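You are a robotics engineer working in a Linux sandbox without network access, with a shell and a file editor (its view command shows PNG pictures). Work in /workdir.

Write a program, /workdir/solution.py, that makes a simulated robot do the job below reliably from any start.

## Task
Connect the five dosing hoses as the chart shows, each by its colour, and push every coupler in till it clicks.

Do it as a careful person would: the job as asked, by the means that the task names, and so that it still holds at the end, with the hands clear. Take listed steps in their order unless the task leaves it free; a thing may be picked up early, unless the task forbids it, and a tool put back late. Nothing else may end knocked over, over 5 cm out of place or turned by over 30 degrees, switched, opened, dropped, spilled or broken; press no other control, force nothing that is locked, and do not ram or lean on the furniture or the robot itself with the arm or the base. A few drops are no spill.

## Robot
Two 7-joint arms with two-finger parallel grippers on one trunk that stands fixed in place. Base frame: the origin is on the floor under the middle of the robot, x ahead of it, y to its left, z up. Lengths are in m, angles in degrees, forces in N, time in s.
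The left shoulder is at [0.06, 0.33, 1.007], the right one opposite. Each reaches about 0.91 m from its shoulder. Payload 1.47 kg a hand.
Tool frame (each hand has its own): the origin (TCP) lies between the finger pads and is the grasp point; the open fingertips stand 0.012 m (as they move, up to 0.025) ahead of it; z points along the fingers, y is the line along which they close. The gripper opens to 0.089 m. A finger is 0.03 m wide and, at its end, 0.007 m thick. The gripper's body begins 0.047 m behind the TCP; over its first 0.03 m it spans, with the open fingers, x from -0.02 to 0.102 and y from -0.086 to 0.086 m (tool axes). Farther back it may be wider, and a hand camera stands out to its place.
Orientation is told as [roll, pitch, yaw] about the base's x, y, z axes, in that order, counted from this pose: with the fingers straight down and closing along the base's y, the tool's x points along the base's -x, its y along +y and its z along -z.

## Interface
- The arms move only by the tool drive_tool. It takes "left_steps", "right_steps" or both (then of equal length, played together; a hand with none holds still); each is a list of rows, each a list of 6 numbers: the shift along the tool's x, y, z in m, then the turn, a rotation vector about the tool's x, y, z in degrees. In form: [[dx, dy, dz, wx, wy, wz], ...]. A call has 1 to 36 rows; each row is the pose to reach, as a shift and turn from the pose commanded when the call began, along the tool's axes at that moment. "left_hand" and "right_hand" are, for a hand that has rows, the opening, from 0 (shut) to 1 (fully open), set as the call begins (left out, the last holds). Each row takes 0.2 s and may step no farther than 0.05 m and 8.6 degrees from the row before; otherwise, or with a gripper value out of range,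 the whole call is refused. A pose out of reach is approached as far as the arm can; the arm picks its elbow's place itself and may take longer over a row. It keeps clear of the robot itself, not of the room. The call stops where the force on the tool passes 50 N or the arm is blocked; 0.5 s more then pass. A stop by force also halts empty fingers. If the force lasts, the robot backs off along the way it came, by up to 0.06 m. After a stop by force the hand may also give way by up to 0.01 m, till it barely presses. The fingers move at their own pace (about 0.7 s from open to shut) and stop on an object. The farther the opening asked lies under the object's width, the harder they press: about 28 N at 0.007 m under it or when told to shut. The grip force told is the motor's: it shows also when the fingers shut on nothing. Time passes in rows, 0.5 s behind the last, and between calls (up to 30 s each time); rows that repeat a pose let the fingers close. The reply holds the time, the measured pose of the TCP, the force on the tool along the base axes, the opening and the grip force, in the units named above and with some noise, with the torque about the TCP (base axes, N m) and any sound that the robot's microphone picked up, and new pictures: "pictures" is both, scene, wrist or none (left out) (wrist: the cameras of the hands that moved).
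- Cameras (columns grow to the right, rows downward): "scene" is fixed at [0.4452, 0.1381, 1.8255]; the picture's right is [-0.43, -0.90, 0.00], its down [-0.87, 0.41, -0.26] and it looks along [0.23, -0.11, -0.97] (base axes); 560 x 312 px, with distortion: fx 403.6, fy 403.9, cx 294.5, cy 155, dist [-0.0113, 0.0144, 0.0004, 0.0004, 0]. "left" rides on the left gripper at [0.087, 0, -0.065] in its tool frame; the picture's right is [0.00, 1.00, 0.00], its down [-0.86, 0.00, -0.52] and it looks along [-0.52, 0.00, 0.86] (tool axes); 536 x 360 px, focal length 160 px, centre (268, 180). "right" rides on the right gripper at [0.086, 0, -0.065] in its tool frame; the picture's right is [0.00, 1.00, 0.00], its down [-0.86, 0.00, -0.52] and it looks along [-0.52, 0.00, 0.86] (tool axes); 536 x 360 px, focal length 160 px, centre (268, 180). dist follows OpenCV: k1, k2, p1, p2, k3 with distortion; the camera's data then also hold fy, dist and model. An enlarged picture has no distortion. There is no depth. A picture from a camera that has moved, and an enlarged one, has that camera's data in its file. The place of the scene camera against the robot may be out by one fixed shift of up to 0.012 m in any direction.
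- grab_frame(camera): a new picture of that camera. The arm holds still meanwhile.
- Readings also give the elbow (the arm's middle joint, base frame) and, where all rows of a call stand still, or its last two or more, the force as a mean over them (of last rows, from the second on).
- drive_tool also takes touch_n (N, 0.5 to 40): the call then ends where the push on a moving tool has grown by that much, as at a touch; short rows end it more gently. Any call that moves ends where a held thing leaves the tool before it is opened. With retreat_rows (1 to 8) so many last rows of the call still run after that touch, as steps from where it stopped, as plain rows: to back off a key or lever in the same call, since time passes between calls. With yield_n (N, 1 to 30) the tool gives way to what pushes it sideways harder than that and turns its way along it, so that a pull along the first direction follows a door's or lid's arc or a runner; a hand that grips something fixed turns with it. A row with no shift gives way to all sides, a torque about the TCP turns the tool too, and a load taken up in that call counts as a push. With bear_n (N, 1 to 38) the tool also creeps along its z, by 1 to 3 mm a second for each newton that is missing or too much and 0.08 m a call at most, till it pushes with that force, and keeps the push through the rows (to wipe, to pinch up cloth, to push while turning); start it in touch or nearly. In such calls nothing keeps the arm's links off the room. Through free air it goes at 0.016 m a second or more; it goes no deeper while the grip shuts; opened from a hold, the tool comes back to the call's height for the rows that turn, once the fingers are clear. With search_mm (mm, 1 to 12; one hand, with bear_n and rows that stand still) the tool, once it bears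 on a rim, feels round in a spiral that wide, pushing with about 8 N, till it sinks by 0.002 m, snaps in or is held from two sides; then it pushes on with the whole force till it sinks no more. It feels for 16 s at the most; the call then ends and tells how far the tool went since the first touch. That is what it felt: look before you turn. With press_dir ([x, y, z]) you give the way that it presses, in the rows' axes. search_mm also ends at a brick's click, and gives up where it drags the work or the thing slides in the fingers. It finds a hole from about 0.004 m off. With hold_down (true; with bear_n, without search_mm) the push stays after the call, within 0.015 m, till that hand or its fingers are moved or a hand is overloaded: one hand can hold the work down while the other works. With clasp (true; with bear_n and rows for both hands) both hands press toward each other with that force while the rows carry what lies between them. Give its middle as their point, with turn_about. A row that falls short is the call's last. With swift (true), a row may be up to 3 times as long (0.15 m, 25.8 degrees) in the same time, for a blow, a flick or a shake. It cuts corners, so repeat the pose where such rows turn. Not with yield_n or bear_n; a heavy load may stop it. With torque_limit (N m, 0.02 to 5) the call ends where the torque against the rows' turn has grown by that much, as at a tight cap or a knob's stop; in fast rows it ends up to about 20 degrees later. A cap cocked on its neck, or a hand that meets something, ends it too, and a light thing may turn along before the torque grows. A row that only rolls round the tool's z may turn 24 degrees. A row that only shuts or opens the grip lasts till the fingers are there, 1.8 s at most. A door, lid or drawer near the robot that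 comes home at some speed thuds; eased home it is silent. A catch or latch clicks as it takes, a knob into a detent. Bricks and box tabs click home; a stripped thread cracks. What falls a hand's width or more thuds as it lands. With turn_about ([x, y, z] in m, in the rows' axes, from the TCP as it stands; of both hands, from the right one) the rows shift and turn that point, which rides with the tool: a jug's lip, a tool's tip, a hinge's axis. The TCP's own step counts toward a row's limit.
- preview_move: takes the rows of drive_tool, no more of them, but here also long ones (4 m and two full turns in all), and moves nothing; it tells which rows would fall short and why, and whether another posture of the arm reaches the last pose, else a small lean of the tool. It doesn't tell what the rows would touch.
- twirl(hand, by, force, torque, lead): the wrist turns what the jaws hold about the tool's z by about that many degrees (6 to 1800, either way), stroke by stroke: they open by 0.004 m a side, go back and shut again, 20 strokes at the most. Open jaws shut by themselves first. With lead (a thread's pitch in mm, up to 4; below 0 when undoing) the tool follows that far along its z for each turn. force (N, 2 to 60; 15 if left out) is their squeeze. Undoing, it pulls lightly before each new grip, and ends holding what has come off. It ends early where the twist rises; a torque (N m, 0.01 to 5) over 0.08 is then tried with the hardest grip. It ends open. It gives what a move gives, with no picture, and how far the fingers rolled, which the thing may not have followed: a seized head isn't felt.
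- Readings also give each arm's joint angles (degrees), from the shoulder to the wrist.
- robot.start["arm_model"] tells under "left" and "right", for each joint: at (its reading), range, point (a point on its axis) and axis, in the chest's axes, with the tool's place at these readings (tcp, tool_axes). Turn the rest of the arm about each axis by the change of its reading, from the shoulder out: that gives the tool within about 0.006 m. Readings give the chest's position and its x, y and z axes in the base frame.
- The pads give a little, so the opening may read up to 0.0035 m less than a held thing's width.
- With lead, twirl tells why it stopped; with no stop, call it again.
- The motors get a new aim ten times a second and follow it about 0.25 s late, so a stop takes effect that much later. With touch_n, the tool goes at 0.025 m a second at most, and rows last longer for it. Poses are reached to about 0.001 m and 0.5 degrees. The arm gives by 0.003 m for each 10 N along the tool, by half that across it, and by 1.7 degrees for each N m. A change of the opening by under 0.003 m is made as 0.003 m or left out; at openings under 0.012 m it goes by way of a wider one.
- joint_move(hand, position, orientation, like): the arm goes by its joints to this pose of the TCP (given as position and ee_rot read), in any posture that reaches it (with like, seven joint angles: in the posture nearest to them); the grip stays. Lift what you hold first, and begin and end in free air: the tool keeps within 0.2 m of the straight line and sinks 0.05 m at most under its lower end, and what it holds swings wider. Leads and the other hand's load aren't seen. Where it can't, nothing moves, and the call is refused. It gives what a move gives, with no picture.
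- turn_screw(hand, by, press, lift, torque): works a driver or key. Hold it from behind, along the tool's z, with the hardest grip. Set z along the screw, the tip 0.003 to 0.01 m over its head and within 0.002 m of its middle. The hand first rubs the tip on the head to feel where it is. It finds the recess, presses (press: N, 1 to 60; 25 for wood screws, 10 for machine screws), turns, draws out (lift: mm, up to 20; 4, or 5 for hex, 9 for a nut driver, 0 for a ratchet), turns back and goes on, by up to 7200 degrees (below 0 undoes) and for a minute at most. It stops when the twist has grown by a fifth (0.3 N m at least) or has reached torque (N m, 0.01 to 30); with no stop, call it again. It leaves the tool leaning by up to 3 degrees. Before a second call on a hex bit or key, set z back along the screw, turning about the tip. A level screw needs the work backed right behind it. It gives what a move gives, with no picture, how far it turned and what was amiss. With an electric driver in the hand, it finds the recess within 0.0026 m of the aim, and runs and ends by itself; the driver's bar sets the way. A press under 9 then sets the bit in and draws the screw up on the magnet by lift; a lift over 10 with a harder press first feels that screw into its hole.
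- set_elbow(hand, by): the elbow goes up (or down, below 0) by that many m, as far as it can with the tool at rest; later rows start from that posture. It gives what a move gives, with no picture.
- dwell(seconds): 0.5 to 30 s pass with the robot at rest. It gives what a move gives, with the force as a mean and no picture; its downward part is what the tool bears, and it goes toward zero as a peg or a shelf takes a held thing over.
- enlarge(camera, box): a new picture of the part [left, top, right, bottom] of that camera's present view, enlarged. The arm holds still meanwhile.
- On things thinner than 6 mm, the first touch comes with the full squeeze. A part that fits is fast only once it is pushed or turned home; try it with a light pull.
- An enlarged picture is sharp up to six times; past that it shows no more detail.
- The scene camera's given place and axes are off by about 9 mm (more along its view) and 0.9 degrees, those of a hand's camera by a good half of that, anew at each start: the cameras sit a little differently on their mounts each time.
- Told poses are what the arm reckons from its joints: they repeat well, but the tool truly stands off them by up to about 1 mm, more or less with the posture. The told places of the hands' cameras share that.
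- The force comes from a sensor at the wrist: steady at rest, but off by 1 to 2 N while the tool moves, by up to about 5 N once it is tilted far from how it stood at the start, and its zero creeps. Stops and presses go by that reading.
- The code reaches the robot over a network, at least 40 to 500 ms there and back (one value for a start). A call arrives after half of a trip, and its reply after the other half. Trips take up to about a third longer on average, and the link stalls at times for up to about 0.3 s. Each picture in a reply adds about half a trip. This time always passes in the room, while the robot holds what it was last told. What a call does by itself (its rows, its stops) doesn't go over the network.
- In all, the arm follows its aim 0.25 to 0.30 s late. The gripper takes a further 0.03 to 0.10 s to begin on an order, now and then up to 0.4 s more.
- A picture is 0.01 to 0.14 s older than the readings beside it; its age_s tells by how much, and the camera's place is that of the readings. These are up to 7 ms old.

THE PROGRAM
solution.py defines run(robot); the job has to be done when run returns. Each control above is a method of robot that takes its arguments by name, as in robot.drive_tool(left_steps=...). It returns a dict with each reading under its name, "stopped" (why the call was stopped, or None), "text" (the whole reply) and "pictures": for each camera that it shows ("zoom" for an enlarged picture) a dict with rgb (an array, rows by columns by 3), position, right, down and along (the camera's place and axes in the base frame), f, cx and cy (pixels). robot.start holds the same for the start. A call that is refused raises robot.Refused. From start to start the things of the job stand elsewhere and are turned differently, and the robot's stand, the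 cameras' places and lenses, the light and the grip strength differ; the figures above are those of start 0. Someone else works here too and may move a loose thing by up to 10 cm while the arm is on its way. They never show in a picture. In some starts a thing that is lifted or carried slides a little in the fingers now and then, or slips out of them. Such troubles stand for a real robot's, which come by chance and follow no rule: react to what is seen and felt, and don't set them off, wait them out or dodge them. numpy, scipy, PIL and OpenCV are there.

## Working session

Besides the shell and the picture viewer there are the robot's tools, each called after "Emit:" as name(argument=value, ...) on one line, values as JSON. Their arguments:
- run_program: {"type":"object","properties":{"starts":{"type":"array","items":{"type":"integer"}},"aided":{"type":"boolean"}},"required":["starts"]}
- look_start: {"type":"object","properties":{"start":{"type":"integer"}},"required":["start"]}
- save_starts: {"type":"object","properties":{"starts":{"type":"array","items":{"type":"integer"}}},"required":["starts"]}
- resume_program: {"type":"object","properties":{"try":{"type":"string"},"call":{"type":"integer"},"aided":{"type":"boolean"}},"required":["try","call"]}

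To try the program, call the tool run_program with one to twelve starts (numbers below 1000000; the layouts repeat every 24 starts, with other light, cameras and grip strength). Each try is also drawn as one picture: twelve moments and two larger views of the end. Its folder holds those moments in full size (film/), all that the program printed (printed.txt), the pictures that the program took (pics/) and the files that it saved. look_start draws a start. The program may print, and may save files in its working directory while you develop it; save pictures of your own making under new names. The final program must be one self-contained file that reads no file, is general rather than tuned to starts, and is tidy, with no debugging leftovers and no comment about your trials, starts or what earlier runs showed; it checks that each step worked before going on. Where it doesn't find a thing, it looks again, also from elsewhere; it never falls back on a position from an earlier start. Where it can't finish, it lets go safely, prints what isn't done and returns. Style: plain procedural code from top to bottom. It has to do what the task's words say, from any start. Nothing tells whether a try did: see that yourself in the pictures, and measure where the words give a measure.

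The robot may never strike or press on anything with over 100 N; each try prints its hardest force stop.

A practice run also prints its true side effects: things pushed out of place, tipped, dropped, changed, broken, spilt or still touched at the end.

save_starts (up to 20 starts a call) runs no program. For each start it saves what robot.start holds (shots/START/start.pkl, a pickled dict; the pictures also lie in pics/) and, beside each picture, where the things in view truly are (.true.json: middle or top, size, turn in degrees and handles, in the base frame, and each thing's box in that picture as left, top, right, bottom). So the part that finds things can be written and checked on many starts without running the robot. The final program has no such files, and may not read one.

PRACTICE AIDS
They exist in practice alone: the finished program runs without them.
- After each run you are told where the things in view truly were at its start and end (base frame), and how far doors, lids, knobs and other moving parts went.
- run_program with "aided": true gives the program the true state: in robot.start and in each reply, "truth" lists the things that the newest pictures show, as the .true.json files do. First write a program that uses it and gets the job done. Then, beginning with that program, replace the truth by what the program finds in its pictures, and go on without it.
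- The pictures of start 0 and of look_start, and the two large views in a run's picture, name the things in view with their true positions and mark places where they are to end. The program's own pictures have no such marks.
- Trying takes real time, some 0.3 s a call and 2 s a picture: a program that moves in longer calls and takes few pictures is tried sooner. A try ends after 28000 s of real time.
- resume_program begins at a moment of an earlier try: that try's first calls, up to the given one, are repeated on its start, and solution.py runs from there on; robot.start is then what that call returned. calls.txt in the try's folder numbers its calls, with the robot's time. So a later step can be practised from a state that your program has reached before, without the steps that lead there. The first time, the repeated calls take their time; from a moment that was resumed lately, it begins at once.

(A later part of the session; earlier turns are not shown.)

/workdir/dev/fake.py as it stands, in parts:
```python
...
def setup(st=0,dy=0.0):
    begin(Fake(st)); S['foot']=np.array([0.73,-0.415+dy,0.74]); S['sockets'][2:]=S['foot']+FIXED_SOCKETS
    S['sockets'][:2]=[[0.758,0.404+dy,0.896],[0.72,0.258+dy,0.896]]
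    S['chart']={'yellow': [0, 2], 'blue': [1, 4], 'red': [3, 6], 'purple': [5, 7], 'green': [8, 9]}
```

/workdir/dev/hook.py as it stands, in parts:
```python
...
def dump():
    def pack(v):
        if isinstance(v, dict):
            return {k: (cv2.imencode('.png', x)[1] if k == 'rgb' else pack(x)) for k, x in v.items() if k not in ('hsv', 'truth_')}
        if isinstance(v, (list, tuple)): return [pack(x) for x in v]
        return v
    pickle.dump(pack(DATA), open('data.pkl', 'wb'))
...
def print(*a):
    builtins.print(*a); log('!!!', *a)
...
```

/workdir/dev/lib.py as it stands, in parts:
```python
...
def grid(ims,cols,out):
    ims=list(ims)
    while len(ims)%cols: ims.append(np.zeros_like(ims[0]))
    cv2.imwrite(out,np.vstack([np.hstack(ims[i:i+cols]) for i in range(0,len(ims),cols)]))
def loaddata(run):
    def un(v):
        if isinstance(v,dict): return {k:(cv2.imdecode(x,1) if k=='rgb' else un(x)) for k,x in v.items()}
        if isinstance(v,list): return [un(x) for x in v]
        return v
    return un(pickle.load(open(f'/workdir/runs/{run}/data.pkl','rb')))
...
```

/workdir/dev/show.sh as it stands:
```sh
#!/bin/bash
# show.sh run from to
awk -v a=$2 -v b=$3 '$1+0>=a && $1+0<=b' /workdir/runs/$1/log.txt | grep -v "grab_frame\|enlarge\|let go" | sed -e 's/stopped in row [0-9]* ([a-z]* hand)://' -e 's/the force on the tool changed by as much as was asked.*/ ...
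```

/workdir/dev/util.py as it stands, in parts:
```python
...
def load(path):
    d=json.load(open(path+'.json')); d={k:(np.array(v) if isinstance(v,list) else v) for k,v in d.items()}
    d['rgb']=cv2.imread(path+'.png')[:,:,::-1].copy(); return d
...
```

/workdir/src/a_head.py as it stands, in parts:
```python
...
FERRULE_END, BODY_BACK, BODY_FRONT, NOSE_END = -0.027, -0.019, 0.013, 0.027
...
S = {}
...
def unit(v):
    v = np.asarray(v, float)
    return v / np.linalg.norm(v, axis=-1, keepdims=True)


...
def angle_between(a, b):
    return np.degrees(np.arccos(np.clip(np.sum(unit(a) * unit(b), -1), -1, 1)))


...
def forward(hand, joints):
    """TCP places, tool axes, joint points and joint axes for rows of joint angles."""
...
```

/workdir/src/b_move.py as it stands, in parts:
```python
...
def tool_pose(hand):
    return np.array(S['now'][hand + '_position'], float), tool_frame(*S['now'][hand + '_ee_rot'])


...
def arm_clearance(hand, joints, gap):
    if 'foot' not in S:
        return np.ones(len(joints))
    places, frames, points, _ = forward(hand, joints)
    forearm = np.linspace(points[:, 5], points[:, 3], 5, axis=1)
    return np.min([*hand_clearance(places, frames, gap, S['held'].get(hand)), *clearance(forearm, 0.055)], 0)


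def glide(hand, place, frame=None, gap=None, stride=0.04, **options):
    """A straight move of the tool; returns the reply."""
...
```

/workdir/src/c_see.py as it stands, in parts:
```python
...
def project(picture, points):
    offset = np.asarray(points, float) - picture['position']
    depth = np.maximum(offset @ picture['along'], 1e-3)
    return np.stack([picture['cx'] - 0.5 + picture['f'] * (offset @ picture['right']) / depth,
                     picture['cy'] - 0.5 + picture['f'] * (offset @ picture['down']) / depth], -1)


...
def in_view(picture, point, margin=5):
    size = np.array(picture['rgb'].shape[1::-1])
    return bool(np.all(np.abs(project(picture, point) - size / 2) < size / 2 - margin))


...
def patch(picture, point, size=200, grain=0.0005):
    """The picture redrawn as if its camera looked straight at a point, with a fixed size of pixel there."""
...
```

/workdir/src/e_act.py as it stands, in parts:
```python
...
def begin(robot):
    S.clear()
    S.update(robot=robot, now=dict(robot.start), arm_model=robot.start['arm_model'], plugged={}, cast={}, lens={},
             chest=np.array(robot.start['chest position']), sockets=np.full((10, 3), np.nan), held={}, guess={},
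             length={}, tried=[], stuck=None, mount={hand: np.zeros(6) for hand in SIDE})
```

```bash
cd /workdir && dev/show.sh 013_start11 56 240 | grep -v "spots"
```

```text
 56.3 measure purple [0.5634 0.1019 0.7473] [ 0.03 -1. -0.09] match 0.89 err [ 0.4 -0.1 -0.7] tilt 85/90 ang 5
 56.3 grip right cost 1.60 depth 0.003 lean 10 z [ 0.01 -0.17 -0.98]
 56.3 #33 drive r {'right_hand': 0.28} [0.4531, 0.1746, 0.9124] [ 50 22 2 106 -1 31 1] F [0.3, 0.2, -0.4] gap 0.0248 
 59.6 #34 joint r [0.563, 0.1234, 0.8185] [ 44 60 0 48 -7 78 -45] dq 2 F [0.2, 0.6, -0.1] gap 0.0248 
 61.8 refit free moved [-1.8 -0.5 0.5] turned 2.7 match 0.86 err [ 0. -2. -0.8] tilt 88/90 ang 2
 61.8 #36 drive r [0.5622, 0.1166, 0.79] [ 44 61 0 52 -8 74 -45] F [0.2, 0.4, 0.0] gap 0.0248 
 63.7 #37 drive r {'touch_n': 3} [0.5636, 0.1129, 0.7679] [ 44 61 0 56 -8 70 -45] F [0.2, 0.3, 0.2] gap 0.0248 
 66.1 #38 drive r {'right_hand': 0.0} [0.5637, 0.1128, 0.7684] [ 44 61 0 55 -8 70 -45] F [0.7, -0.2, 0.8] gap 0.0184 
 67.6 #39 drive r {'touch_n': 8} [0.5632, 0.1126, 0.7983] [ 44 58 0 55 -8 73 -46] F [0.3, 0.2, -0.4] gap 0.0184 
 69.8 held TRUE [-0.007 -0.0005 0.0218] lean 9.7 was [-0.009 0. 0.0231] 9.8 short 0.0046
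 69.8 #41 joint r [0.5688, 0.0246, 0.8099] [ 36 36 1 95 -12 44 -38] dq 0 F [0.4, 0.3, -0.2] gap 0.0184 
 72.3 #42 joint r [0.5744, -0.0631, 0.8211] [ 25 22 2 122 -15 16 -32] dq 0 F [0.6, 0.3, -0.3] gap 0.0184 
 73.9 #43 joint r [0.5864, -0.2386, 0.8436] [ -2 23 2 146 -23 -42 -17] dq 0 F [0.2, 0.4, -0.4] gap 0.0184 
 76.1 #44 joint r [0.6648, -0.2386, 0.8359] [ -9 57 23 124 2 -79 -20] dq 22 F [0.4, 0.0, -0.3] gap 0.0163 
 77.9 socket 7 [ 0.7293 -0.2756 0.7861] was [ 0.7298 -0.2757 0.7861]
 77.9 held TRUE [-0.0078 -0.0005 0.025 ] lean 8.7 was [-0.007 -0.0005 0.0218] 9.7 short 0.0059
 77.9 #47 drive r [0.7004, -0.2786, 0.8329] [-13 58 20 118 -4 -74 -17] F [0.3, 0.4, -0.1] gap 0.0161 
 80.6 #48 drive r {'touch_n': 2.5} [0.7082, -0.2776, 0.8232] [-12 61 20 115 -4 -74 -17] F [-0.1, 0.0, 1.0] gap 0.0161 TOUCH
 83.7 #49 drive r {'bear_n': 26, 'search_mm': 4} [0.7035, -0.2764, 0.8132] [-10 66 19 112 -4 -80 -18] F [1.4, 0.3, 0.8] gap 0.0161 SANK ['the right tool went since the first touch: [-0.0041,
 91.2 #50 drive r {'touch_n': 8} [0.7034, -0.2762, 0.8149] [-10 65 18 112 -4 -80 -18] F [-1.1, 0.1, 2.0] gap 0.0161 TOUCH
 92.6 #51 drive r {'right_hand': 0.0} [0.7034, -0.2762, 0.8149] [-10 65 18 112 -4 -80 -18] F [-1.5, 0.2, 2.8] gap 0.0161 
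 93.8 putting down RuntimeError: the coupler did not come up freely
 93.8 #52 joint r [0.6689, -0.2975, 0.8429] [-11 26 11 130 -10 -20 -46] dq 4 F [0.0, 0.7, 1.1] gap 0.0 stopped (right hand): the held thing left the tool; the commanded pose is now the measu
 96.3 !!! purple hose: the right arm met something: stopped (right hand): the held thing left the tool; the commanded pose is now the measured one
 96.3 === END purple {} [[0.57, 0.447, 0.749], [0.563, 0.102, 0.747]]
 96.3 #53 joint r [0.3934, 0.0317, 0.8473] [ 44 5 3 145 -4 4 3] dq 3 F [0.7, 0.0, -0.1] gap 0.0 
 98.7 #56 joint r [0.454, 0.1719, 0.907] [ 50 22 2 106 -1 30 1] dq 2 F [0.6, 0.4, -0.1] gap 0.0 
 101.5 measure purple [ 0.5892 -0.0642 0.7597] [-0.49 0.85 -0.2 ] match 0.70 err [ 1.2 -1.2 1.7] tilt 79/53 ang 27
 101.5 #59 joint r [0.4212, -0.1388, 0.8617] [ 29 -12 -1 161 1 5 -1] dq 1 F [0.3, 0.6, -0.1] gap 0.0 
 105.0 #62 joint r [0.4813, 0.002, 0.9216] [ 33 3 5 129 -1 25 0] dq 5 F [0.4, 0.2, 0.3] gap 0.0 
 107.9 measure purple [ 0.5885 -0.0632 0.7587] [-0.23 0.7 -0.68] match 0.79 err [ 0.5 -0.2 0.7] tilt 47/53 ang 6
 107.9 grip left cost 0.78 depth 0.009 lean 10 z [ 0.51 -0.35 -0.79]
 107.9 grip right cost 1.15 depth 0.008 lean 22 z [ 0.73 0.12 -0.67]
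 107.9 #65 joint r [0.3804, -0.5193, 1.0598] [-30 -33 0 136 0 62 0] dq 0 F [0.2, 0.4, 0.2] gap 0.0 
 113.0 #66 drive l {'left_hand': 0.28} [0.3804, 0.5199, 1.06] [-31 -33 0 136 0 62 0] F [0.5, 0.1, 0.0] gap 0.0248 
 114.6 #67 joint l [0.4687, 0.2364, 0.9387] [ 14 -22 -2 153 2 25 -13] dq 0 F [0.0, -0.3, -0.3] gap 0.0248 
 116.6 #68 joint l [0.5573, -0.0467, 0.8166] [ 43 30 -6 124 0 -11 -22] dq 3 F [-0.5, -1.0, -0.6] gap 0.0248 
 118.7 refit free moved [-0.3 -0.9 0.6] turned 1.6 match 0.76 err [1.5 0.3 0.3] tilt 46/53 ang 7
 118.7 #70 drive l [0.5721, -0.0549, 0.7947] [ 41 35 -4 120 -1 -13 -23] F [-0.4, -0.2, -0.7] gap 0.0248 
 120.4 #71 drive l {'touch_n': 3} [0.5839, -0.0638, 0.7792] [ 41 39 -4 116 0 -13 -22] F [-0.3, -0.7, 1.0] gap 0.0248 TOUCH
 123.2 #72 drive l {'left_hand': 0.0} [0.5827, -0.0632, 0.7786] [ 41 39 -4 116 0 -12 -22] F [-0.8, -1.2, 0.8] gap 0.0175 
 124.7 #73 drive l {'touch_n': 8} [0.5825, -0.063, 0.8077] [ 42 35 -5 117 0 -9 -22] F [-0.5, -0.5, -0.7] gap 0.0175 
 126.9 held TRUE [-0.009 0.0012 0.0183] lean 4.0 was [-0.0093 0. 0.0193] 10.9 short 0.0066
 126.9 #75 joint l [0.5835, -0.1398, 0.8646] [ 52 48 -2 109 24 -48 -17] dq 0 F [-1.6, -1.0, -1.2] gap 0.0175 
 129.3 #76 joint_move REFUSED it found no way there; nothing moved
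 129.3 #77 joint l [0.6243, -0.1393, 0.8631] [ 47 57 0 98 24 -53 -15] dq 0 F [-1.5, -0.6, -1.5] gap 0.0175 
 131.0 #78 joint l [0.6655, -0.138, 0.8605] [ 44 69 2 82 23 -59 -13] dq 0 F [-1.4, -0.9, -0.8] gap 0.0175 
 132.4 socket 5 [ 0.7259 -0.1056 0.8111] was [ 0.7258 -0.1067 0.8111]
 132.4 held TRUE [-0.0103 0.0007 0.0182] lean 4.0 was [-0.009 0.0012 0.0183] 4.0 short 0.0078
 132.4 #81 drive l [0.7053, -0.0951, 0.8581] [ 38 69 0 82 16 -58 -8] F [-1.7, -0.9, -1.4] gap 0.0175 
 135.1 #82 drive l {'touch_n': 2.5} [0.7117, -0.0983, 0.8475] [ 38 72 0 78 16 -57 -8] F [-1.8, -0.9, -1.3] gap 0.0175 TOUCH
 138.0 #83 drive l {'bear_n': 26, 'search_mm': 4} [0.7115, -0.099, 0.8382] [ 39 76 0 74 16 -58 -8] F [-7.7, 2.3, 2.8] gap 0.0161 the arm was blocked (forearm on something outside); the comma
 142.3 #84 drive l {'touch_n': 8} [0.7128, -0.0989, 0.859] [ 38 72 0 77 16 -58 -8] F [-1.9, -1.0, -1.5] gap 0.0161 
 144.2 held TRUE [-0.0094 0.0001 0.0171] lean 0.0 was [-0.0103 0.0007 0.0182] 4.0 short 0.0074
 144.2 #86 drive l [0.7034, -0.0998, 0.8568] [ 44 77 0 68 34 -60 -19] F [-1.7, -0.4, -1.6] gap 0.0161 
 146.3 #87 drive l {'touch_n': 2.5} [0.7103, -0.1015, 0.8449] [ 44 81 0 62 35 -59 -20] F [-2.1, -0.6, -1.1] gap 0.0161 TOUCH
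 149.4 #88 drive l {'bear_n': 30, 'search_mm': 7} [0.7106, -0.1019, 0.828] [ 45 97 -3 39 38 -59 -23] F [-6.7, 2.1, 1.1] gap 0.0161 SANK ['the left tool went since the first touch: [0.0002, -
 154.0 #89 drive l {'touch_n': 4} [0.7106, -0.1018, 0.828] [ 45 96 -3 40 37 -59 -22] F [-1.8, -0.5, -2.1] gap 0.0161 TOUCH
 156.0 #90 drive l {'left_hand': 0.34} [0.7114, -0.1025, 0.8281] [ 45 97 -3 39 37 -59 -23] F [-1.8, -0.7, -1.1] gap 0.03 
 157.5 #91 drive l [0.6722, -0.0924, 0.8276] [ 46 86 -1 63 34 -70 -16] F [-1.8, -0.8, -1.0] gap 0.03 
 158.9 === END purple {5: 'purple'} [[0.589, -0.063, 0.759], [0.581, 0.08, 0.761]]
 158.9 #92 joint l [0.5987, 0.0606, 0.8853] [ 35 25 0 134 26 -38 -12] dq 0 F [-0.6, 0.0, -0.5] gap 0.03 
 161.5 #93 joint l [0.5258, 0.2137, 0.9436] [ 18 -12 -1 154 18 -5 -10] dq 1 F [-0.7, -0.5, -0.5] gap 0.03 
 163.4 #94 joint l [0.3788, 0.521, 1.0599] [-31 -33 0 137 0 62 -1] dq 0 F [0.4, 0.3, 0.2] gap 0.03 
 165.8 #95 joint r [0.4112, 0.0102, 0.8606] [ 37 2 7 145 -2 6 1] dq 7 F [0.2, 0.4, 0.5] gap 0.0 
 168.3 #98 joint r [0.4714, 0.1503, 0.9204] [ 49 20 0 107 0 32 0] dq 0 F [0.7, 0.0, 0.3] gap 0.0 
 171.3 #101 joint r [0.4517, 0.0097, 0.9207] [ 44 0 -3 133 0 24 0] dq 3 F [0.6, 0.0, 0.1] gap 0.0 
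 174.0 #104 joint r [0.5609, 0.1193, 0.9807] [41 25 1 88 0 47 0] dq 0 F [0.6, 0.2, 0.4] gap 0.0 
 177.9 #107 joint r [0.4706, -0.201, 1.0207] [ 18 -20 -1 132 0 54 0] dq 1 F [0.3, 0.4, 0.3] gap 0.0 
 180.8 #108 joint r [0.3806, -0.5192, 1.0602] [-31 -33 0 136 0 62 0] dq 0 F [0.3, 0.2, 0.3] gap 0.0 
 183.6 #109 joint l [0.5302, -0.0553, 0.9213] [ 39 16 1 113 -1 30 1] dq 0 F [-0.1, -0.3, -0.3] gap 0.03 
 186.8 #112 joint l [0.6389, 0.0523, 0.9805] [25 19 1 97 -1 44 0] dq 0 F [0.0, 0.1, -0.1] gap 0.03 
 190.1 #115 joint l [0.5301, 0.1432, 0.9202] [ 22 -2 -1 136 0 24 0] dq 0 F [-0.3, 0.1, -0.3] gap 0.03 
 193.9 #118 joint l [0.6404, 0.2541, 0.9811] [ 8 8 -1 112 0 40 0] dq 0 F [0.3, 0.2, 0.0] gap 0.03 
 197.2 #121 joint l [0.3806, 0.5196, 1.0603] [-31 -33 0 136 0 62 0] dq 0 F [0.5, 0.3, 0.0] gap 0.03 
 200.8 #122 joint r [0.5303, -0.2552, 0.9205] [ 8 -7 1 142 0 24 0] dq 1 F [0.5, 0.0, 0.1] gap 0.0 
 202.8 #125 joint r [0.6409, -0.1441, 0.9807] [ 18 13 0 105 0 42 0] dq 0 F [0.6, 0.5, 0.5] gap 0.0 
 205.6 measure purple [ 0.7326 -0.2753 0.8086] [-0.03 0.02 1. ] match 0.72 err [ 0.6 -0.3 1.6] tilt 178/4 ang 176
 205.6 #128 joint r [0.5625, -0.3437, 0.9065] [ 8 -2 -9 141 -1 15 1] dq 9 F [0.1, 0.2, -0.3] gap 0.0 
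 208.6 #131 joint r [0.6216, -0.2057, 0.9669] [ 14 6 -2 117 1 34 -1] dq 1 F [0.5, 0.2, 0.3] gap 0.0 
 212.0 measure purple [ 0.7318 -0.2754 0.8084] [-0.04 -0.01 -1. ] match 0.78 err [-0.2 -0.4 1.4] tilt 2/4 ang 1
 212.0 grip right cost 9.02 depth 0.009 lean 10 z [ 0.98 0.05 -0.21]
 212.0 grip left cost 3.93 depth 0.005 lean 20 z [ 0.5 -0.79 -0.35]
 212.0 grip right cost 3.81 depth 0.002 lean 40 z [ 0.12 -0.76 -0.64]
 212.0 #134 drive r {'right_hand': 0.28} [0.6222, -0.2046, 0.9666] [ 14 6 -2 117 1 34 0] F [0.1, 0.1, 0.2] gap 0.0248 
 218.7 #135 joint r [0.7234, -0.2201, 0.8644] [ 31 61 -13 52 -37 84 111] dq 2 F [-0.4, 0.3, 0.6] gap 0.0248 
 221.9 refit held moved [-0.1 0.1 0.2] turned 1.7 match 0.69 err [-0.3 -0.5 1.2] tilt 3/4 ang 2
 221.9 #137 drive r [0.7265, -0.2414, 0.8462] [ 30 61 -14 55 -37 80 112] F [-0.3, 0.0, 0.5] gap 0.0248 
 223.9 #138 drive r {'touch_n': 3} [0.7303, -0.2583, 0.8313] [ 28 61 -14 57 -37 78 112] F [-0.2, 0.3, 0.6] gap 0.0248 
 226.4 #139 drive r {'right_hand': 0.0} [0.7301, -0.2581, 0.8305] [ 28 61 -14 57 -38 78 112] F [-0.7, -0.5, 0.5] gap 0.0184 
 227.9 #140 drive r {'touch_n': 8} [0.7299, -0.2579, 0.8611] [ 29 59 -14 57 -37 79 110] F [-0.3, 0.1, 0.2] gap 0.0184 
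 230.2 held TRUE [-0.0075 0.0002 0.0287] lean 36.8 was [-0.006 0. 0.0277] 41.2 short 0.0092
 230.2 putting down NoneType: None
 230.2 #142 joint r [0.6668, -0.2577, 0.8657] [ 31 44 -12 81 -42 75 119] dq 0 F [0.1, 0.2, 0.4] gap 0.0184 
 232.4 #143 joint r [0.6274, -0.2588, 0.8223] [ 32 41 -10 93 -45 69 127] dq 0 F [-0.6, 0.5, 0.6] gap 0.0184 
 233.7 #144 drive r {'touch_n': 3} [0.6276, -0.2579, 0.7911] [ 32 44 -10 92 -45 67 129] F [-0.2, 0.4, 1.1] gap 0.0184 TOUCH
 237.2 #145 drive r {'right_hand': 0.34} [0.6276, -0.258, 0.7911] [ 32 44 -10 92 -45 67 129] F [-0.2, 0.1, 0.8] gap 0.03 
 238.7 #146 drive r [0.6226, -0.2273, 0.8219] [ 34 42 -9 90 -43 72 127] F [-0.3, 0.2, 0.4] gap 0.03 
```

```bash
cd /workdir && sed -n 44,58p runs/013_start8/calls.txt; grep -n "#5[0-4] " runs/013_start8/log.txt | cut -c1-420; cat dev/x3.py; python3 -c "
import pickle,numpy as np
s=pickle.load(open('shots/0/start.pkl','rb')); m=s['arm_model']['left']
for k,v in m.items(): print(k,np.round(v,3).tolist())"
```

```text
44 70.5 s enlarge
45 72.5 s joint_move
46 74.3 s joint_move
47 76.2 s joint_move
48 76.3 s enlarge
49 76.5 s enlarge
50 78.1 s drive_tool
51 80.8 s drive_tool
52 85.8 s drive_tool
53 87.1 s drive_tool
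54 88.2 s drive_tool
55 89.9 s joint_move
56 91.4 s joint_move
57 93.7 s joint_move
58 96.5 s drive_tool
65:  76.2 #50 drive l  [0.7022, -0.0377, 0.8606] [ 15  66  32  93  14 -63 -34]  F [-1.6, 0.8, 0.1] gap 0.0185  
66:  78.1 #51 drive l {'touch_n': 2.5} [0.7087, -0.041, 0.8507] [ 16  69  31  89  13 -62 -34]  F [-1.2, 0.8, 1.0] gap 0.0185 stopped in row 10 (left hand): the force on the tool changed by as much as was asked; the commanded  
67:  80.8 #52 drive l {'bear_n': 26, 'search_mm': 4} [0.7054, -0.0386, 0.8401] [ 17  72  30  88  10 -65 -32]  F [-2.5, 0.6, 2.9] gap 0.0185 stopped in row 3 (left hand): it sank and bears again, or is held from two sides; the commanded pose ['the left tool went since the first touch: [-0.0026, 0.0022, -0.0106]']
68:  85.8 #53 drive l {'touch_n': 8} [0.7059, -0.0384, 0.8486] [ 17  71  30  88  10 -66 -31]  F [-4.9, 2.2, 9.9] gap 0.0185 stopped in row 3 (left hand): the force on the tool changed by as much as was asked; the commanded p 
69:  87.1 #54 drive l {'left_hand': 0.0} [0.7058, -0.0384, 0.8486] [ 17  71  30  88  10 -66 -31]  F [-5.0, 2.3, 9.7] gap 0.0185  
def probe(hand, socket, frame, dx, dy, tilt):
    held = S['held'][hand]; f = turn(Y, tilt) @ frame; tip = held['centre'] + NOSE_END * held['axis']
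    p = socket + [dx, dy, 0] - f @ tip
    glide(hand, p + 0.004 * Z, f)
    glide(hand, p - 0.011 * Z, f, stride=0.0015, touch_n=3)
    q, g = tool_pose(hand); e = (q + g @ tip - socket) * 1000
    log('  PROBE dx %.1f dy %.1f tilt %d ->' % (dx * 1e3, dy * 1e3, tilt), e.round(1), S['now'][hand + '_ft_force'])
    glide(hand, q + Z * (0.004 - e[2] / 1000), g)
    return e[2]
_plug_in = plug_in
def plug_in(hand, colour, index):
    carry(hand, index); socket = sight_socket(hand, index); check_hold(hand, colour)
    frame = plug_frame(hand, socket)
    xs = np.arange(-4, 4.1, 1) / 1000
    d = np.array([probe(hand, socket, frame, x, 0, 0) for x in xs]); cx = xs[d < d.min() + 2].mean()
    check_hold(hand, colour)
    d = np.array([probe(hand, socket, frame, cx, y, 0) for y in xs]); cy = xs[d < d.min() + 2].mean()
    check_hold(hand, colour)
    for t in (3, -3, 6, -6, 9, -9, 13, -13): probe(hand, socket, frame, cx, cy, t)
    check_hold(hand, colour)
    frame = plug_frame(hand, socket); held = S['held'][hand]
    glide(hand, socket + [cx, cy, NOSE_END + 0.005] - frame @ held['centre'], frame)
    for f in (6, 9, 12, 15, 18, 22, 26, 30):
        r = note(S['robot'].drive_tool(**{hand + '_steps': [[0.0] * 6] * 10}, bear_n=f, press_dir=(tool_pose(hand)[1].T @ -Z).tolist()))
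        log('  PRESS', f, (held_coupler(hand)['centre'] - socket) * 1000, r['text'].split('\n')[-4:])
        if 'snap' in r['text']: break
    check_hold(hand, colour); log(holds(hand)); let_go(hand)
    raise KeyError('done')
at [39.89, -13.64, -13.85, 118.56, -3.44, 74.67, -152.7]
range [[-175.0, 175.0], [-116.0, 118.0], [-175.0, 175.0], [-3.0, 181.0], [-175.0, 175.0], [-95.0, 178.0], [-175.0, 175.0]]
point [[0.06, 0.33, 0.0], [0.06, 0.33, 0.0], [0.007, 0.374, 0.285], [0.053, 0.352, 0.297], [0.367, 0.195, 0.281], [0.367, 0.195, 0.281], [0.434, 0.16, 0.184]]
axis [[0.0, 0.0, -1.0], [0.641, 0.767, 0.0], [0.181, -0.151, -0.972], [0.444, 0.894, -0.056], [-0.857, 0.442, 0.264], [0.459, 0.888, 0.001], [-0.001, -0.001, 1.0]]Traceback (most recent call last):
  File "<string>", line 4, in <module>
    for k,v in m.items(): print(k,np.round(v,3).tolist())
                                  ~~~~~~~~^^^^^
    return _wrapfunc(a, 'round', decimals=decimals, out=out)
    return _wrapit(obj, method, *args, **kwds)
    result = getattr(arr, method)(*args, **kwds)
numpy._core._exceptions._UFuncOutputCastingError: Cannot cast ufunc 'multiply' output from dtype('float64') to dtype('bool') with casting rule 'same_kind'
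```

```bash
cd /workdir && cat > dev/y1.py <<'EOF'

np.set_printoptions(precision=4, suppress=True, linewidth=220)
def run(robot):
    begin(robot); hand='left'
    def show(tag):
        r=robot.enlarge(camera=hand, box=[201,178,335,268])
        T=[t for t in r['truth'] if t['name']=='red coupler' and t['centre'][0]>0.7]
        print(tag, S['now'][hand+'_position'], S['now'][hand+'_ee_rot'], S['now'][hand+'_ft_force'], S['now'][hand+'_moment'], [(t['centre'],t.get('tilt')) for t in T])
    show('start')
    for k in range(6):
        glide(hand, tool_pose(hand)[0]+0.002*Z); show('up')
EOF
cat src/a_head.py src/b_move.py src/c_see.py src/d_task.py src/e_act.py dev/y1.py > solution.py
cat > dev/t20.py <<'EOF'
exec(open('dev/lib.py').read()); exec(open('dev/fake.py').read())
setup(0)
for h,q in (('left',[39,76,0,74,16,-58,-8]),('left',[45,97,-3,39,38,-59,-23]),('right',[20,62,1,105,6,-72,-2]),('right',[-11,67,18,110,-8,-79,-17]),('left',[17,72,30,88,10,-65,-32]),('right',[65,104,-69,114,23,-58,79])):
    p,R,pts,ax=forward(h,q); print(h,q,'tcp',p[0],'elbow',pts[0,3],'j6',pts[0,5],'j7',pts[0,6],'room',arm_clearance(h,[q],0.018))
EOF
python3 dev/t20.py
```

```text
left [39, 76, 0, 74, 16, -58, -8] tcp [ 0.7066 -0.1051  0.8317] elbow [0.2908 0.143  1.0271] j6 [ 0.476  -0.007   0.7692] j7 [ 0.5715 -0.0408  0.8394] room [0.0028]
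left [45, 97, -3, 39, 38, -59, -23] tcp [ 0.7128 -0.098   0.8275] elbow [0.2631 0.1307 0.9194] j6 [ 0.4765 -0.0712  0.727 ] j7 [ 0.5684 -0.063   0.8086] room [-0.0037]
right [20, 62, 1, 105, 6, -72, -2] tcp [ 0.7121 -0.1127  0.8355] elbow [ 0.3259 -0.2323  1.0983] j6 [ 0.4671 -0.1744  0.7821] j7 [ 0.5679 -0.1508  0.849 ] room [0.0082]
right [-11, 67, 18, 110, -8, -79, -17] tcp [ 0.7071 -0.2759  0.807 ] elbow [ 0.3469 -0.3693  1.0756] j6 [ 0.4545 -0.2806  0.7534] j7 [ 0.5585 -0.2909  0.8187] room [0.0048]
left [17, 72, 30, 88, 10, -65, -32] tcp [ 0.7016 -0.0449  0.8375] elbow [0.3323 0.2192 1.0545] j6 [0.4508 0.0054 0.8023] j7 [0.5622 0.007  0.855 ] room [0.0097]
right [65, 104, -69, 114, 23, -58, 79] tcp [ 0.714  -0.2274  0.8052] elbow [ 0.2226 -0.0973  0.9179] j6 [ 0.4733 -0.3204  0.8147] j7 [ 0.5653 -0.2387  0.8201] room [0.0027]
```

Emit:
resume_program(try="013_start8", call=52, aided=true)

```text
start 8: the program ran to its end; ended at 96 s after 13 calls; force stops 0; side effects: dose red hose a is still touched; picture: runs/014_start8/film.png
truly, at the start (base frame, m): blue dosing hose middle [0.61, -0.13, 0.744]; blue coupler middle [0.599, 0.133, 0.748], turned -27.0 degrees; blue coupler middle [0.62, -0.392, 0.748], turned -25.0 degrees; green dosing hose middle [0.631, -0.389, 0.744]; green coupler middle [0.639, -0.241, 0.748], turned -31.0 degrees; green coupler middle [0.621, -0.537, 0.748], turned -16.0 degrees; red dosing hose middle [0.574, -0.307, 0.744]; red coupler middle [0.566, -0.094, 0.748], turned 5.0 degrees; red coupler middle [0.582, -0.519, 0.748], turned 2.0 degrees; yellow dosing hose middle [0.641, 0.098, 0.744]; yellow coupler middle [0.635, 0.331, 0.748], turned 15.0 degrees; yellow coupler middle [0.649, -0.135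, 0.748], turned 29.0 degrees; purple dosing hose middle [0.582, 0.159, 0.744]; purple coupler middle [0.589, 0.332, 0.748], turned -19.0 degrees; purple coupler middle [0.577, -0.013, 0.748], turned -18.0 degrees
truly, at the end (base frame, m): blue dosing hose middle [0.61, -0.13, 0.744]; blue coupler middle [0.599, 0.133, 0.748], turned -7.0 degrees; blue coupler middle [0.62, -0.392, 0.748], turned 25.0 degrees; green dosing hose middle [0.631, -0.389, 0.744]; green coupler middle [0.639, -0.241, 0.748], turned 0.0 degrees; green coupler middle [0.621, -0.537, 0.748], turned -7.0 degrees; red dosing hose middle [0.676, -0.183, 0.865]; red coupler middle [0.725, -0.046, 0.838], turned -22.0 degrees; red coupler middle [0.61, -0.343, 0.757], turned 162.0 degrees; yellow dosing hose middle [0.641, 0.098, 0.744]; yellow coupler middle [0.635, 0.331, 0.748], turned 15.0 degrees; yellow coupler middle [0.649, -0.135, 0.748], turned 29.0 degrees; purple dosing hose middle [0.582, 0.159, 0.744]; purple coupler middle [0.589, 0.332, 0.748], turned -19.0 degrees; purple coupler middle [0.577, -0.013, 0.748], turned -18.0 degrees; rinse aid jerrycan middle [0.754, 0.156, 0.823], turned -101.0 degrees
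truly, parts that move: cutlery polisher stop button slides from 0 (shut) to 4 (open) mm: -0 at the start, -0 to -0 on the way, -0 at the end
start [0.7055, -0.0387, 0.8399] [0.9, 83.9, 161.2] [-2.5, 0.6, 2.9] [0.12, 0.05, -0.08] [([0.725, -0.046, 0.827], 3)]
up [0.7057, -0.0388, 0.8401] [0.8, 83.6, 161.2] [-1.2, 0.1, -3.6] [0.16, 0.16, -0.05] [([0.725, -0.046, 0.827], 3)]
up [0.7053, -0.0387, 0.8446] [1.0, 83.8, 161.4] [-3.1, 1.7, -1.2] [0.15, 0.14, -0.09] [([0.725, -0.046, 0.832], 3)]
up [0.7055, -0.0388, 0.847] [1.1, 84.0, 161.5] [-6.2, 2.8, 5.1] [0.16, 0.15, -0.06] [([0.725, -0.046, 0.834], 3)]
up [0.7054, -0.0388, 0.8471] [0.3, 83.9, 160.8] [-4.6, 2.8, 3.1] [0.18, 0.14, -0.04] [([0.725, -0.046, 0.834], 3)]
up [0.7056, -0.0388, 0.8472] [0.8, 83.6, 161.1] [-4.6, 2.0, 1.1] [0.16, 0.17, -0.05] [([0.725, -0.046, 0.834], 3)]
up [0.7055, -0.0387, 0.8512] [1.0, 83.9, 161.4] [-1.8, 0.9, 0.7] [0.12, 0.09, -0.08] [([0.725, -0.046, 0.838], 3)]
```

```bash
cd /workdir && cat > dev/t21.py <<'EOF'
exec(open('dev/lib.py').read())
H=[]
for run in sorted(glob.glob('runs/01[123]_*')):
    run=run.split('/')[1]
    try: D=loaddata(run)
    except Exception as e: print(run,e); continue
    for d in D:
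        if d['kind']=='held' and d['true'] is not None: d['run']=run; d.pop('truth'); H.append(d)
print(len(H)); pickle.dump(H,open('dev/held.pkl','wb'))
ims=[]
for d in H[::len(H)//18][:18]:
    p,R=d['pose']; t=d['true']; pic=d['picture']
    v=patch(pic,p+R@t['centre'],size=300,grain=0.0002); im=v['rgb'][:,30:270,::-1].copy()
    for a in (NOSE_END,BODY_FRONT,BODY_BACK,FERRULE_END):
        q=project(v,p+R@(t['centre']+a*t['axis']))-[30,0]; cv2.circle(im,tuple(np.round(q).astype(int)),2,(255,0,255),-1)
    cv2.putText(im,'%s %.0f %.1f'%(d['run'][-3:],90-angle_between(Z,t['axis']),d['gap']*1e3),(3,14),0,0.5,(0,255,255)); ims.append(im)
grid(ims,6,'v/a.png')
EOF
python3 dev/t21.py
```

```text
119
```

View /workdir/v/a.png

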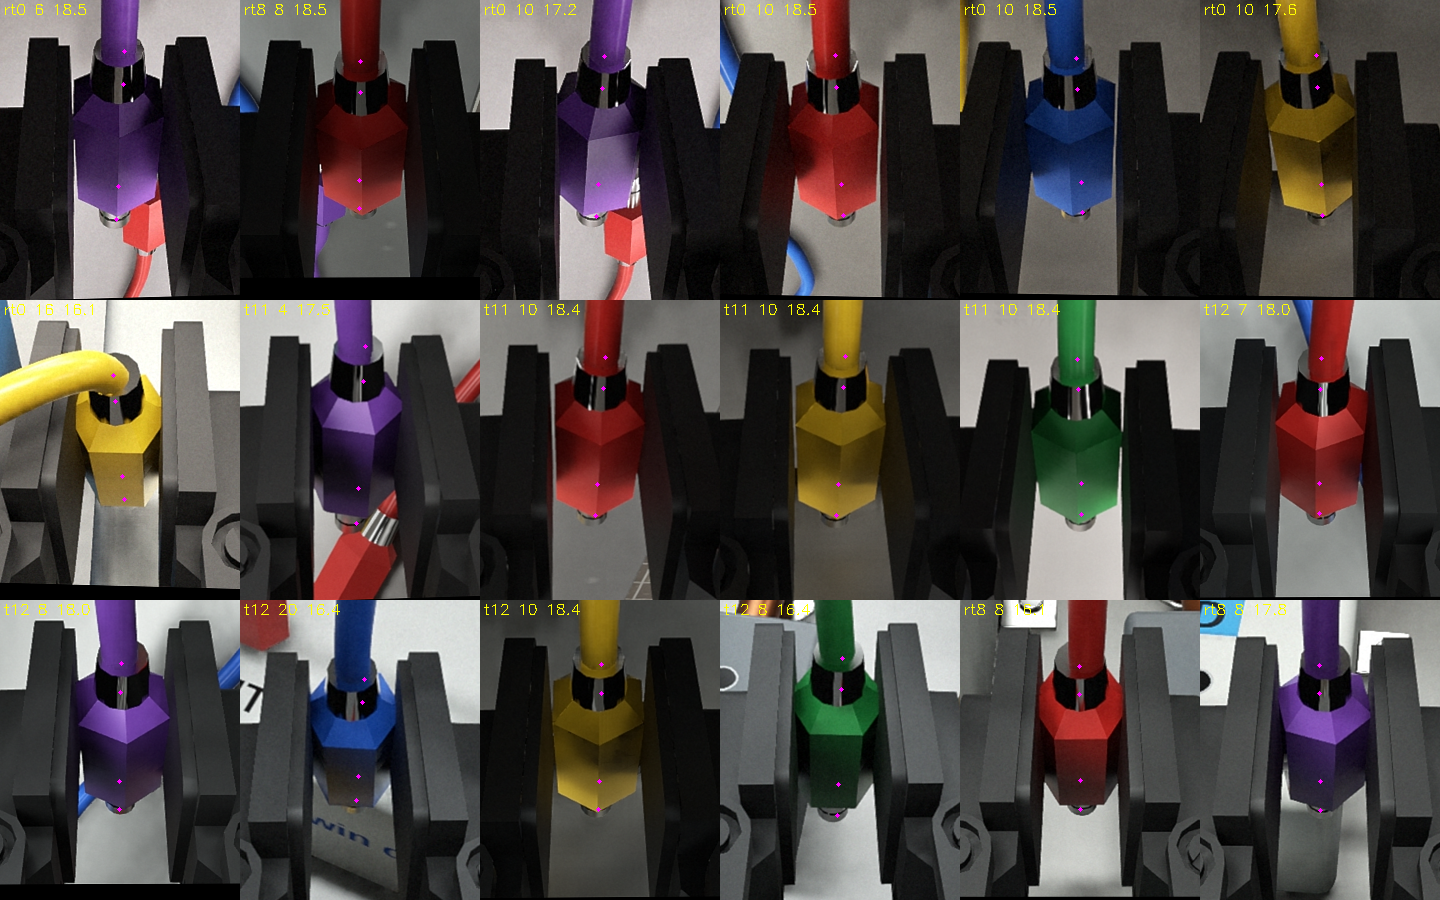

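```bash
cd /workdir && cat > dev/t22.py <<'EOF'
exec(open('dev/lib.py').read())
def true_couplers(T,colour):
    ends = [np.array(c) for t in T if t['name'] == colour + ' dosing hose' for c in t.get('corners', [])]
    out = []
    for t in T:
        if t['name'] == colour + ' coupler':
            c = np.array(t['centre']); e = [x for x in ends if abs(np.linalg.norm(x - c) - 0.023) < 0.002]
            out.append(dict(centre=c, tilt=t.get('tilt'), axis=unit(c - e[0]) if e else None, raw=t))
    return out
L=[]
for run in sorted(glob.glob('runs/01[123]_*')):
    run=run.split('/')[1]
    D=loaddata(run)
    for k,d in enumerate(D):
        if d['kind']=='look' and d['truth']:
            T=[t for t in true_couplers(d['truth'],d['colour']) if np.linalg.norm(t['centre']-d['guess'])<0.07 and t['axis'] is not None and all(in_view(p,t['centre'],60) for p in d['close'])]
            if T:
                t=T[0]; e=dict(run=run,close=d['close'],colour=d['colour'],true=t,state=d['state'])
                if k+1<len(D) and D[k+1]['kind']=='refit' and not D[k+1]['held']: e['third']=D[k+1]['picture']
                if not any(x['run']==run and np.linalg.norm(x['true']['centre']-t['centre'])<0.003 for x in L): L.append(e)
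    del D
print(len(L), L[0]['true']['raw'])
def pack(v):
    if isinstance(v, dict): return {k: (cv2.imencode('.png', x)[1] if k == 'rgb' else pack(x)) for k, x in v.items()}
    if isinstance(v, (list, tuple)): return [pack(x) for x in v]
    return v
pickle.dump(pack(L),open('dev/free.pkl','wb'))
ims=[]
for d in L[::len(L)//12][:12]:
    t=d['true']; pic=d['close'][0]
    v=patch(pic,t['centre'],size=360,grain=0.0002); im=v['rgb'][50:310,:,::-1].copy()
    for a in (NOSE_END,BODY_FRONT,BODY_BACK,FERRULE_END):
        q=project(v,t['centre']+a*t['axis'])-[0,50]; cv2.circle(im,tuple(np.round(q).astype(int)),2,(255,0,255),-1)
    cv2.putText(im,'%s %s'%(d['run'][-3:],t['tilt']),(3,14),0,0.5,(0,255,255)); ims.append(im)
grid(ims,4,'v/a.png')
EOF
python3 dev/t22.py
```

```text
Traceback (most recent call last):
  File "/workdir/dev/t22.py", line 16, in <module>
    T=[t for t in true_couplers(d['truth'],d['colour']) if np.linalg.norm(t['centre']-d['guess'])<0.07 and t['axis'] is not None and all(in_view(p,t['centre'],60) for p in d['close'])]
                                           ~^^^^^^^^^^
KeyError: 'colour'
```

View /workdir/v/a.png

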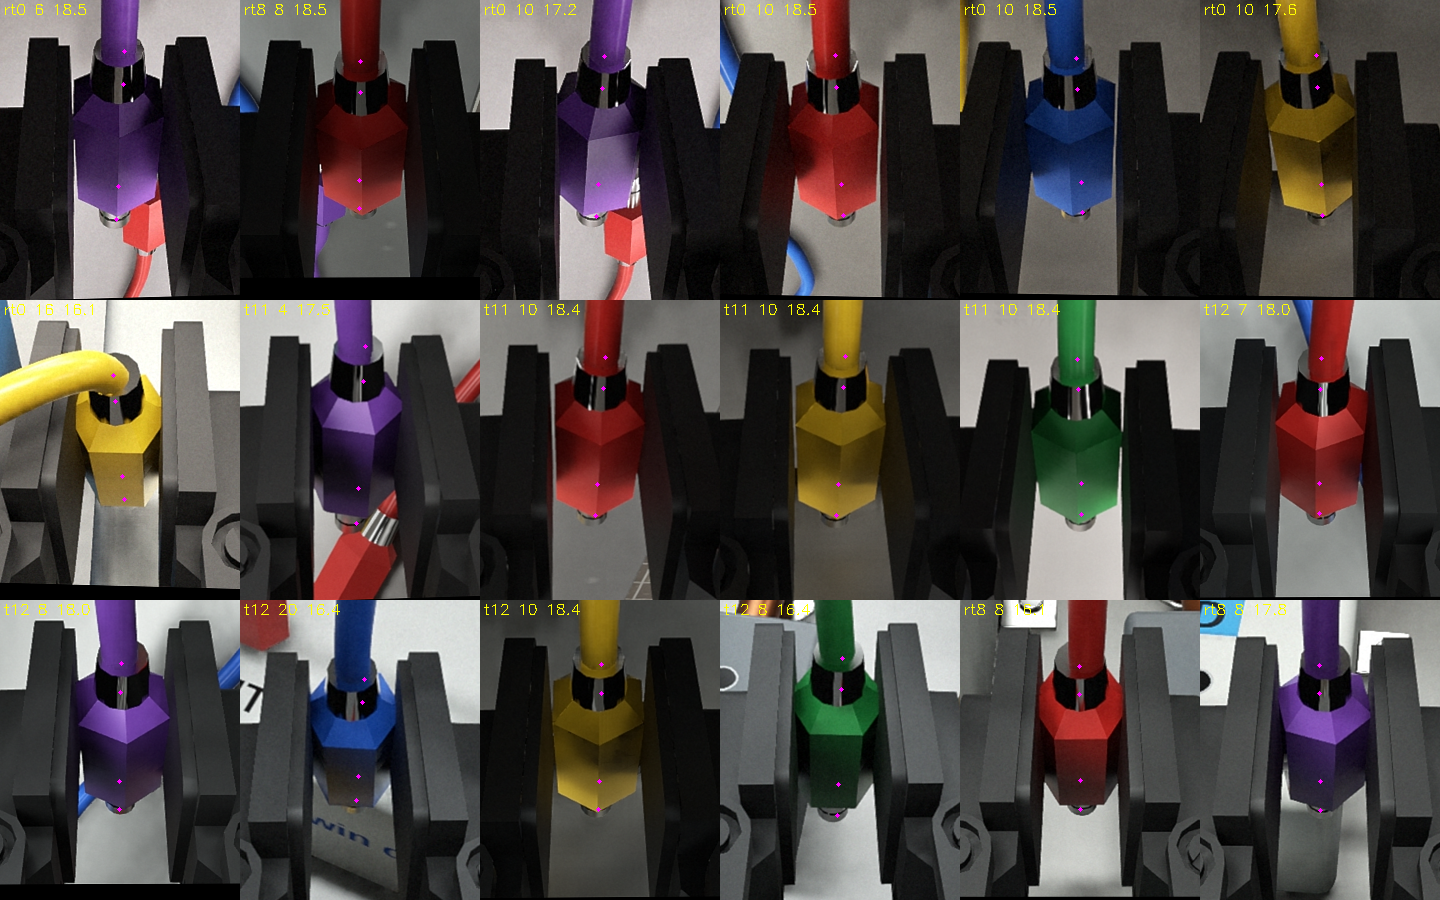

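```bash
cd /workdir && sed -i "s/if d\['kind'\]=='look' and d\['truth'\]:/if d['kind']=='look' and d['truth'] and d.get('colour'):/" dev/t22.py && python3 dev/t22.py
```

```text
73 {'name': 'purple coupler', 'centre': [0.565, 0.092, 0.748], 'size': [0.016, 0.018, 0.054], 'yaw': -18.0, 'tilt': 90, 'foot_top_z': [0.74, 0.756]}
```

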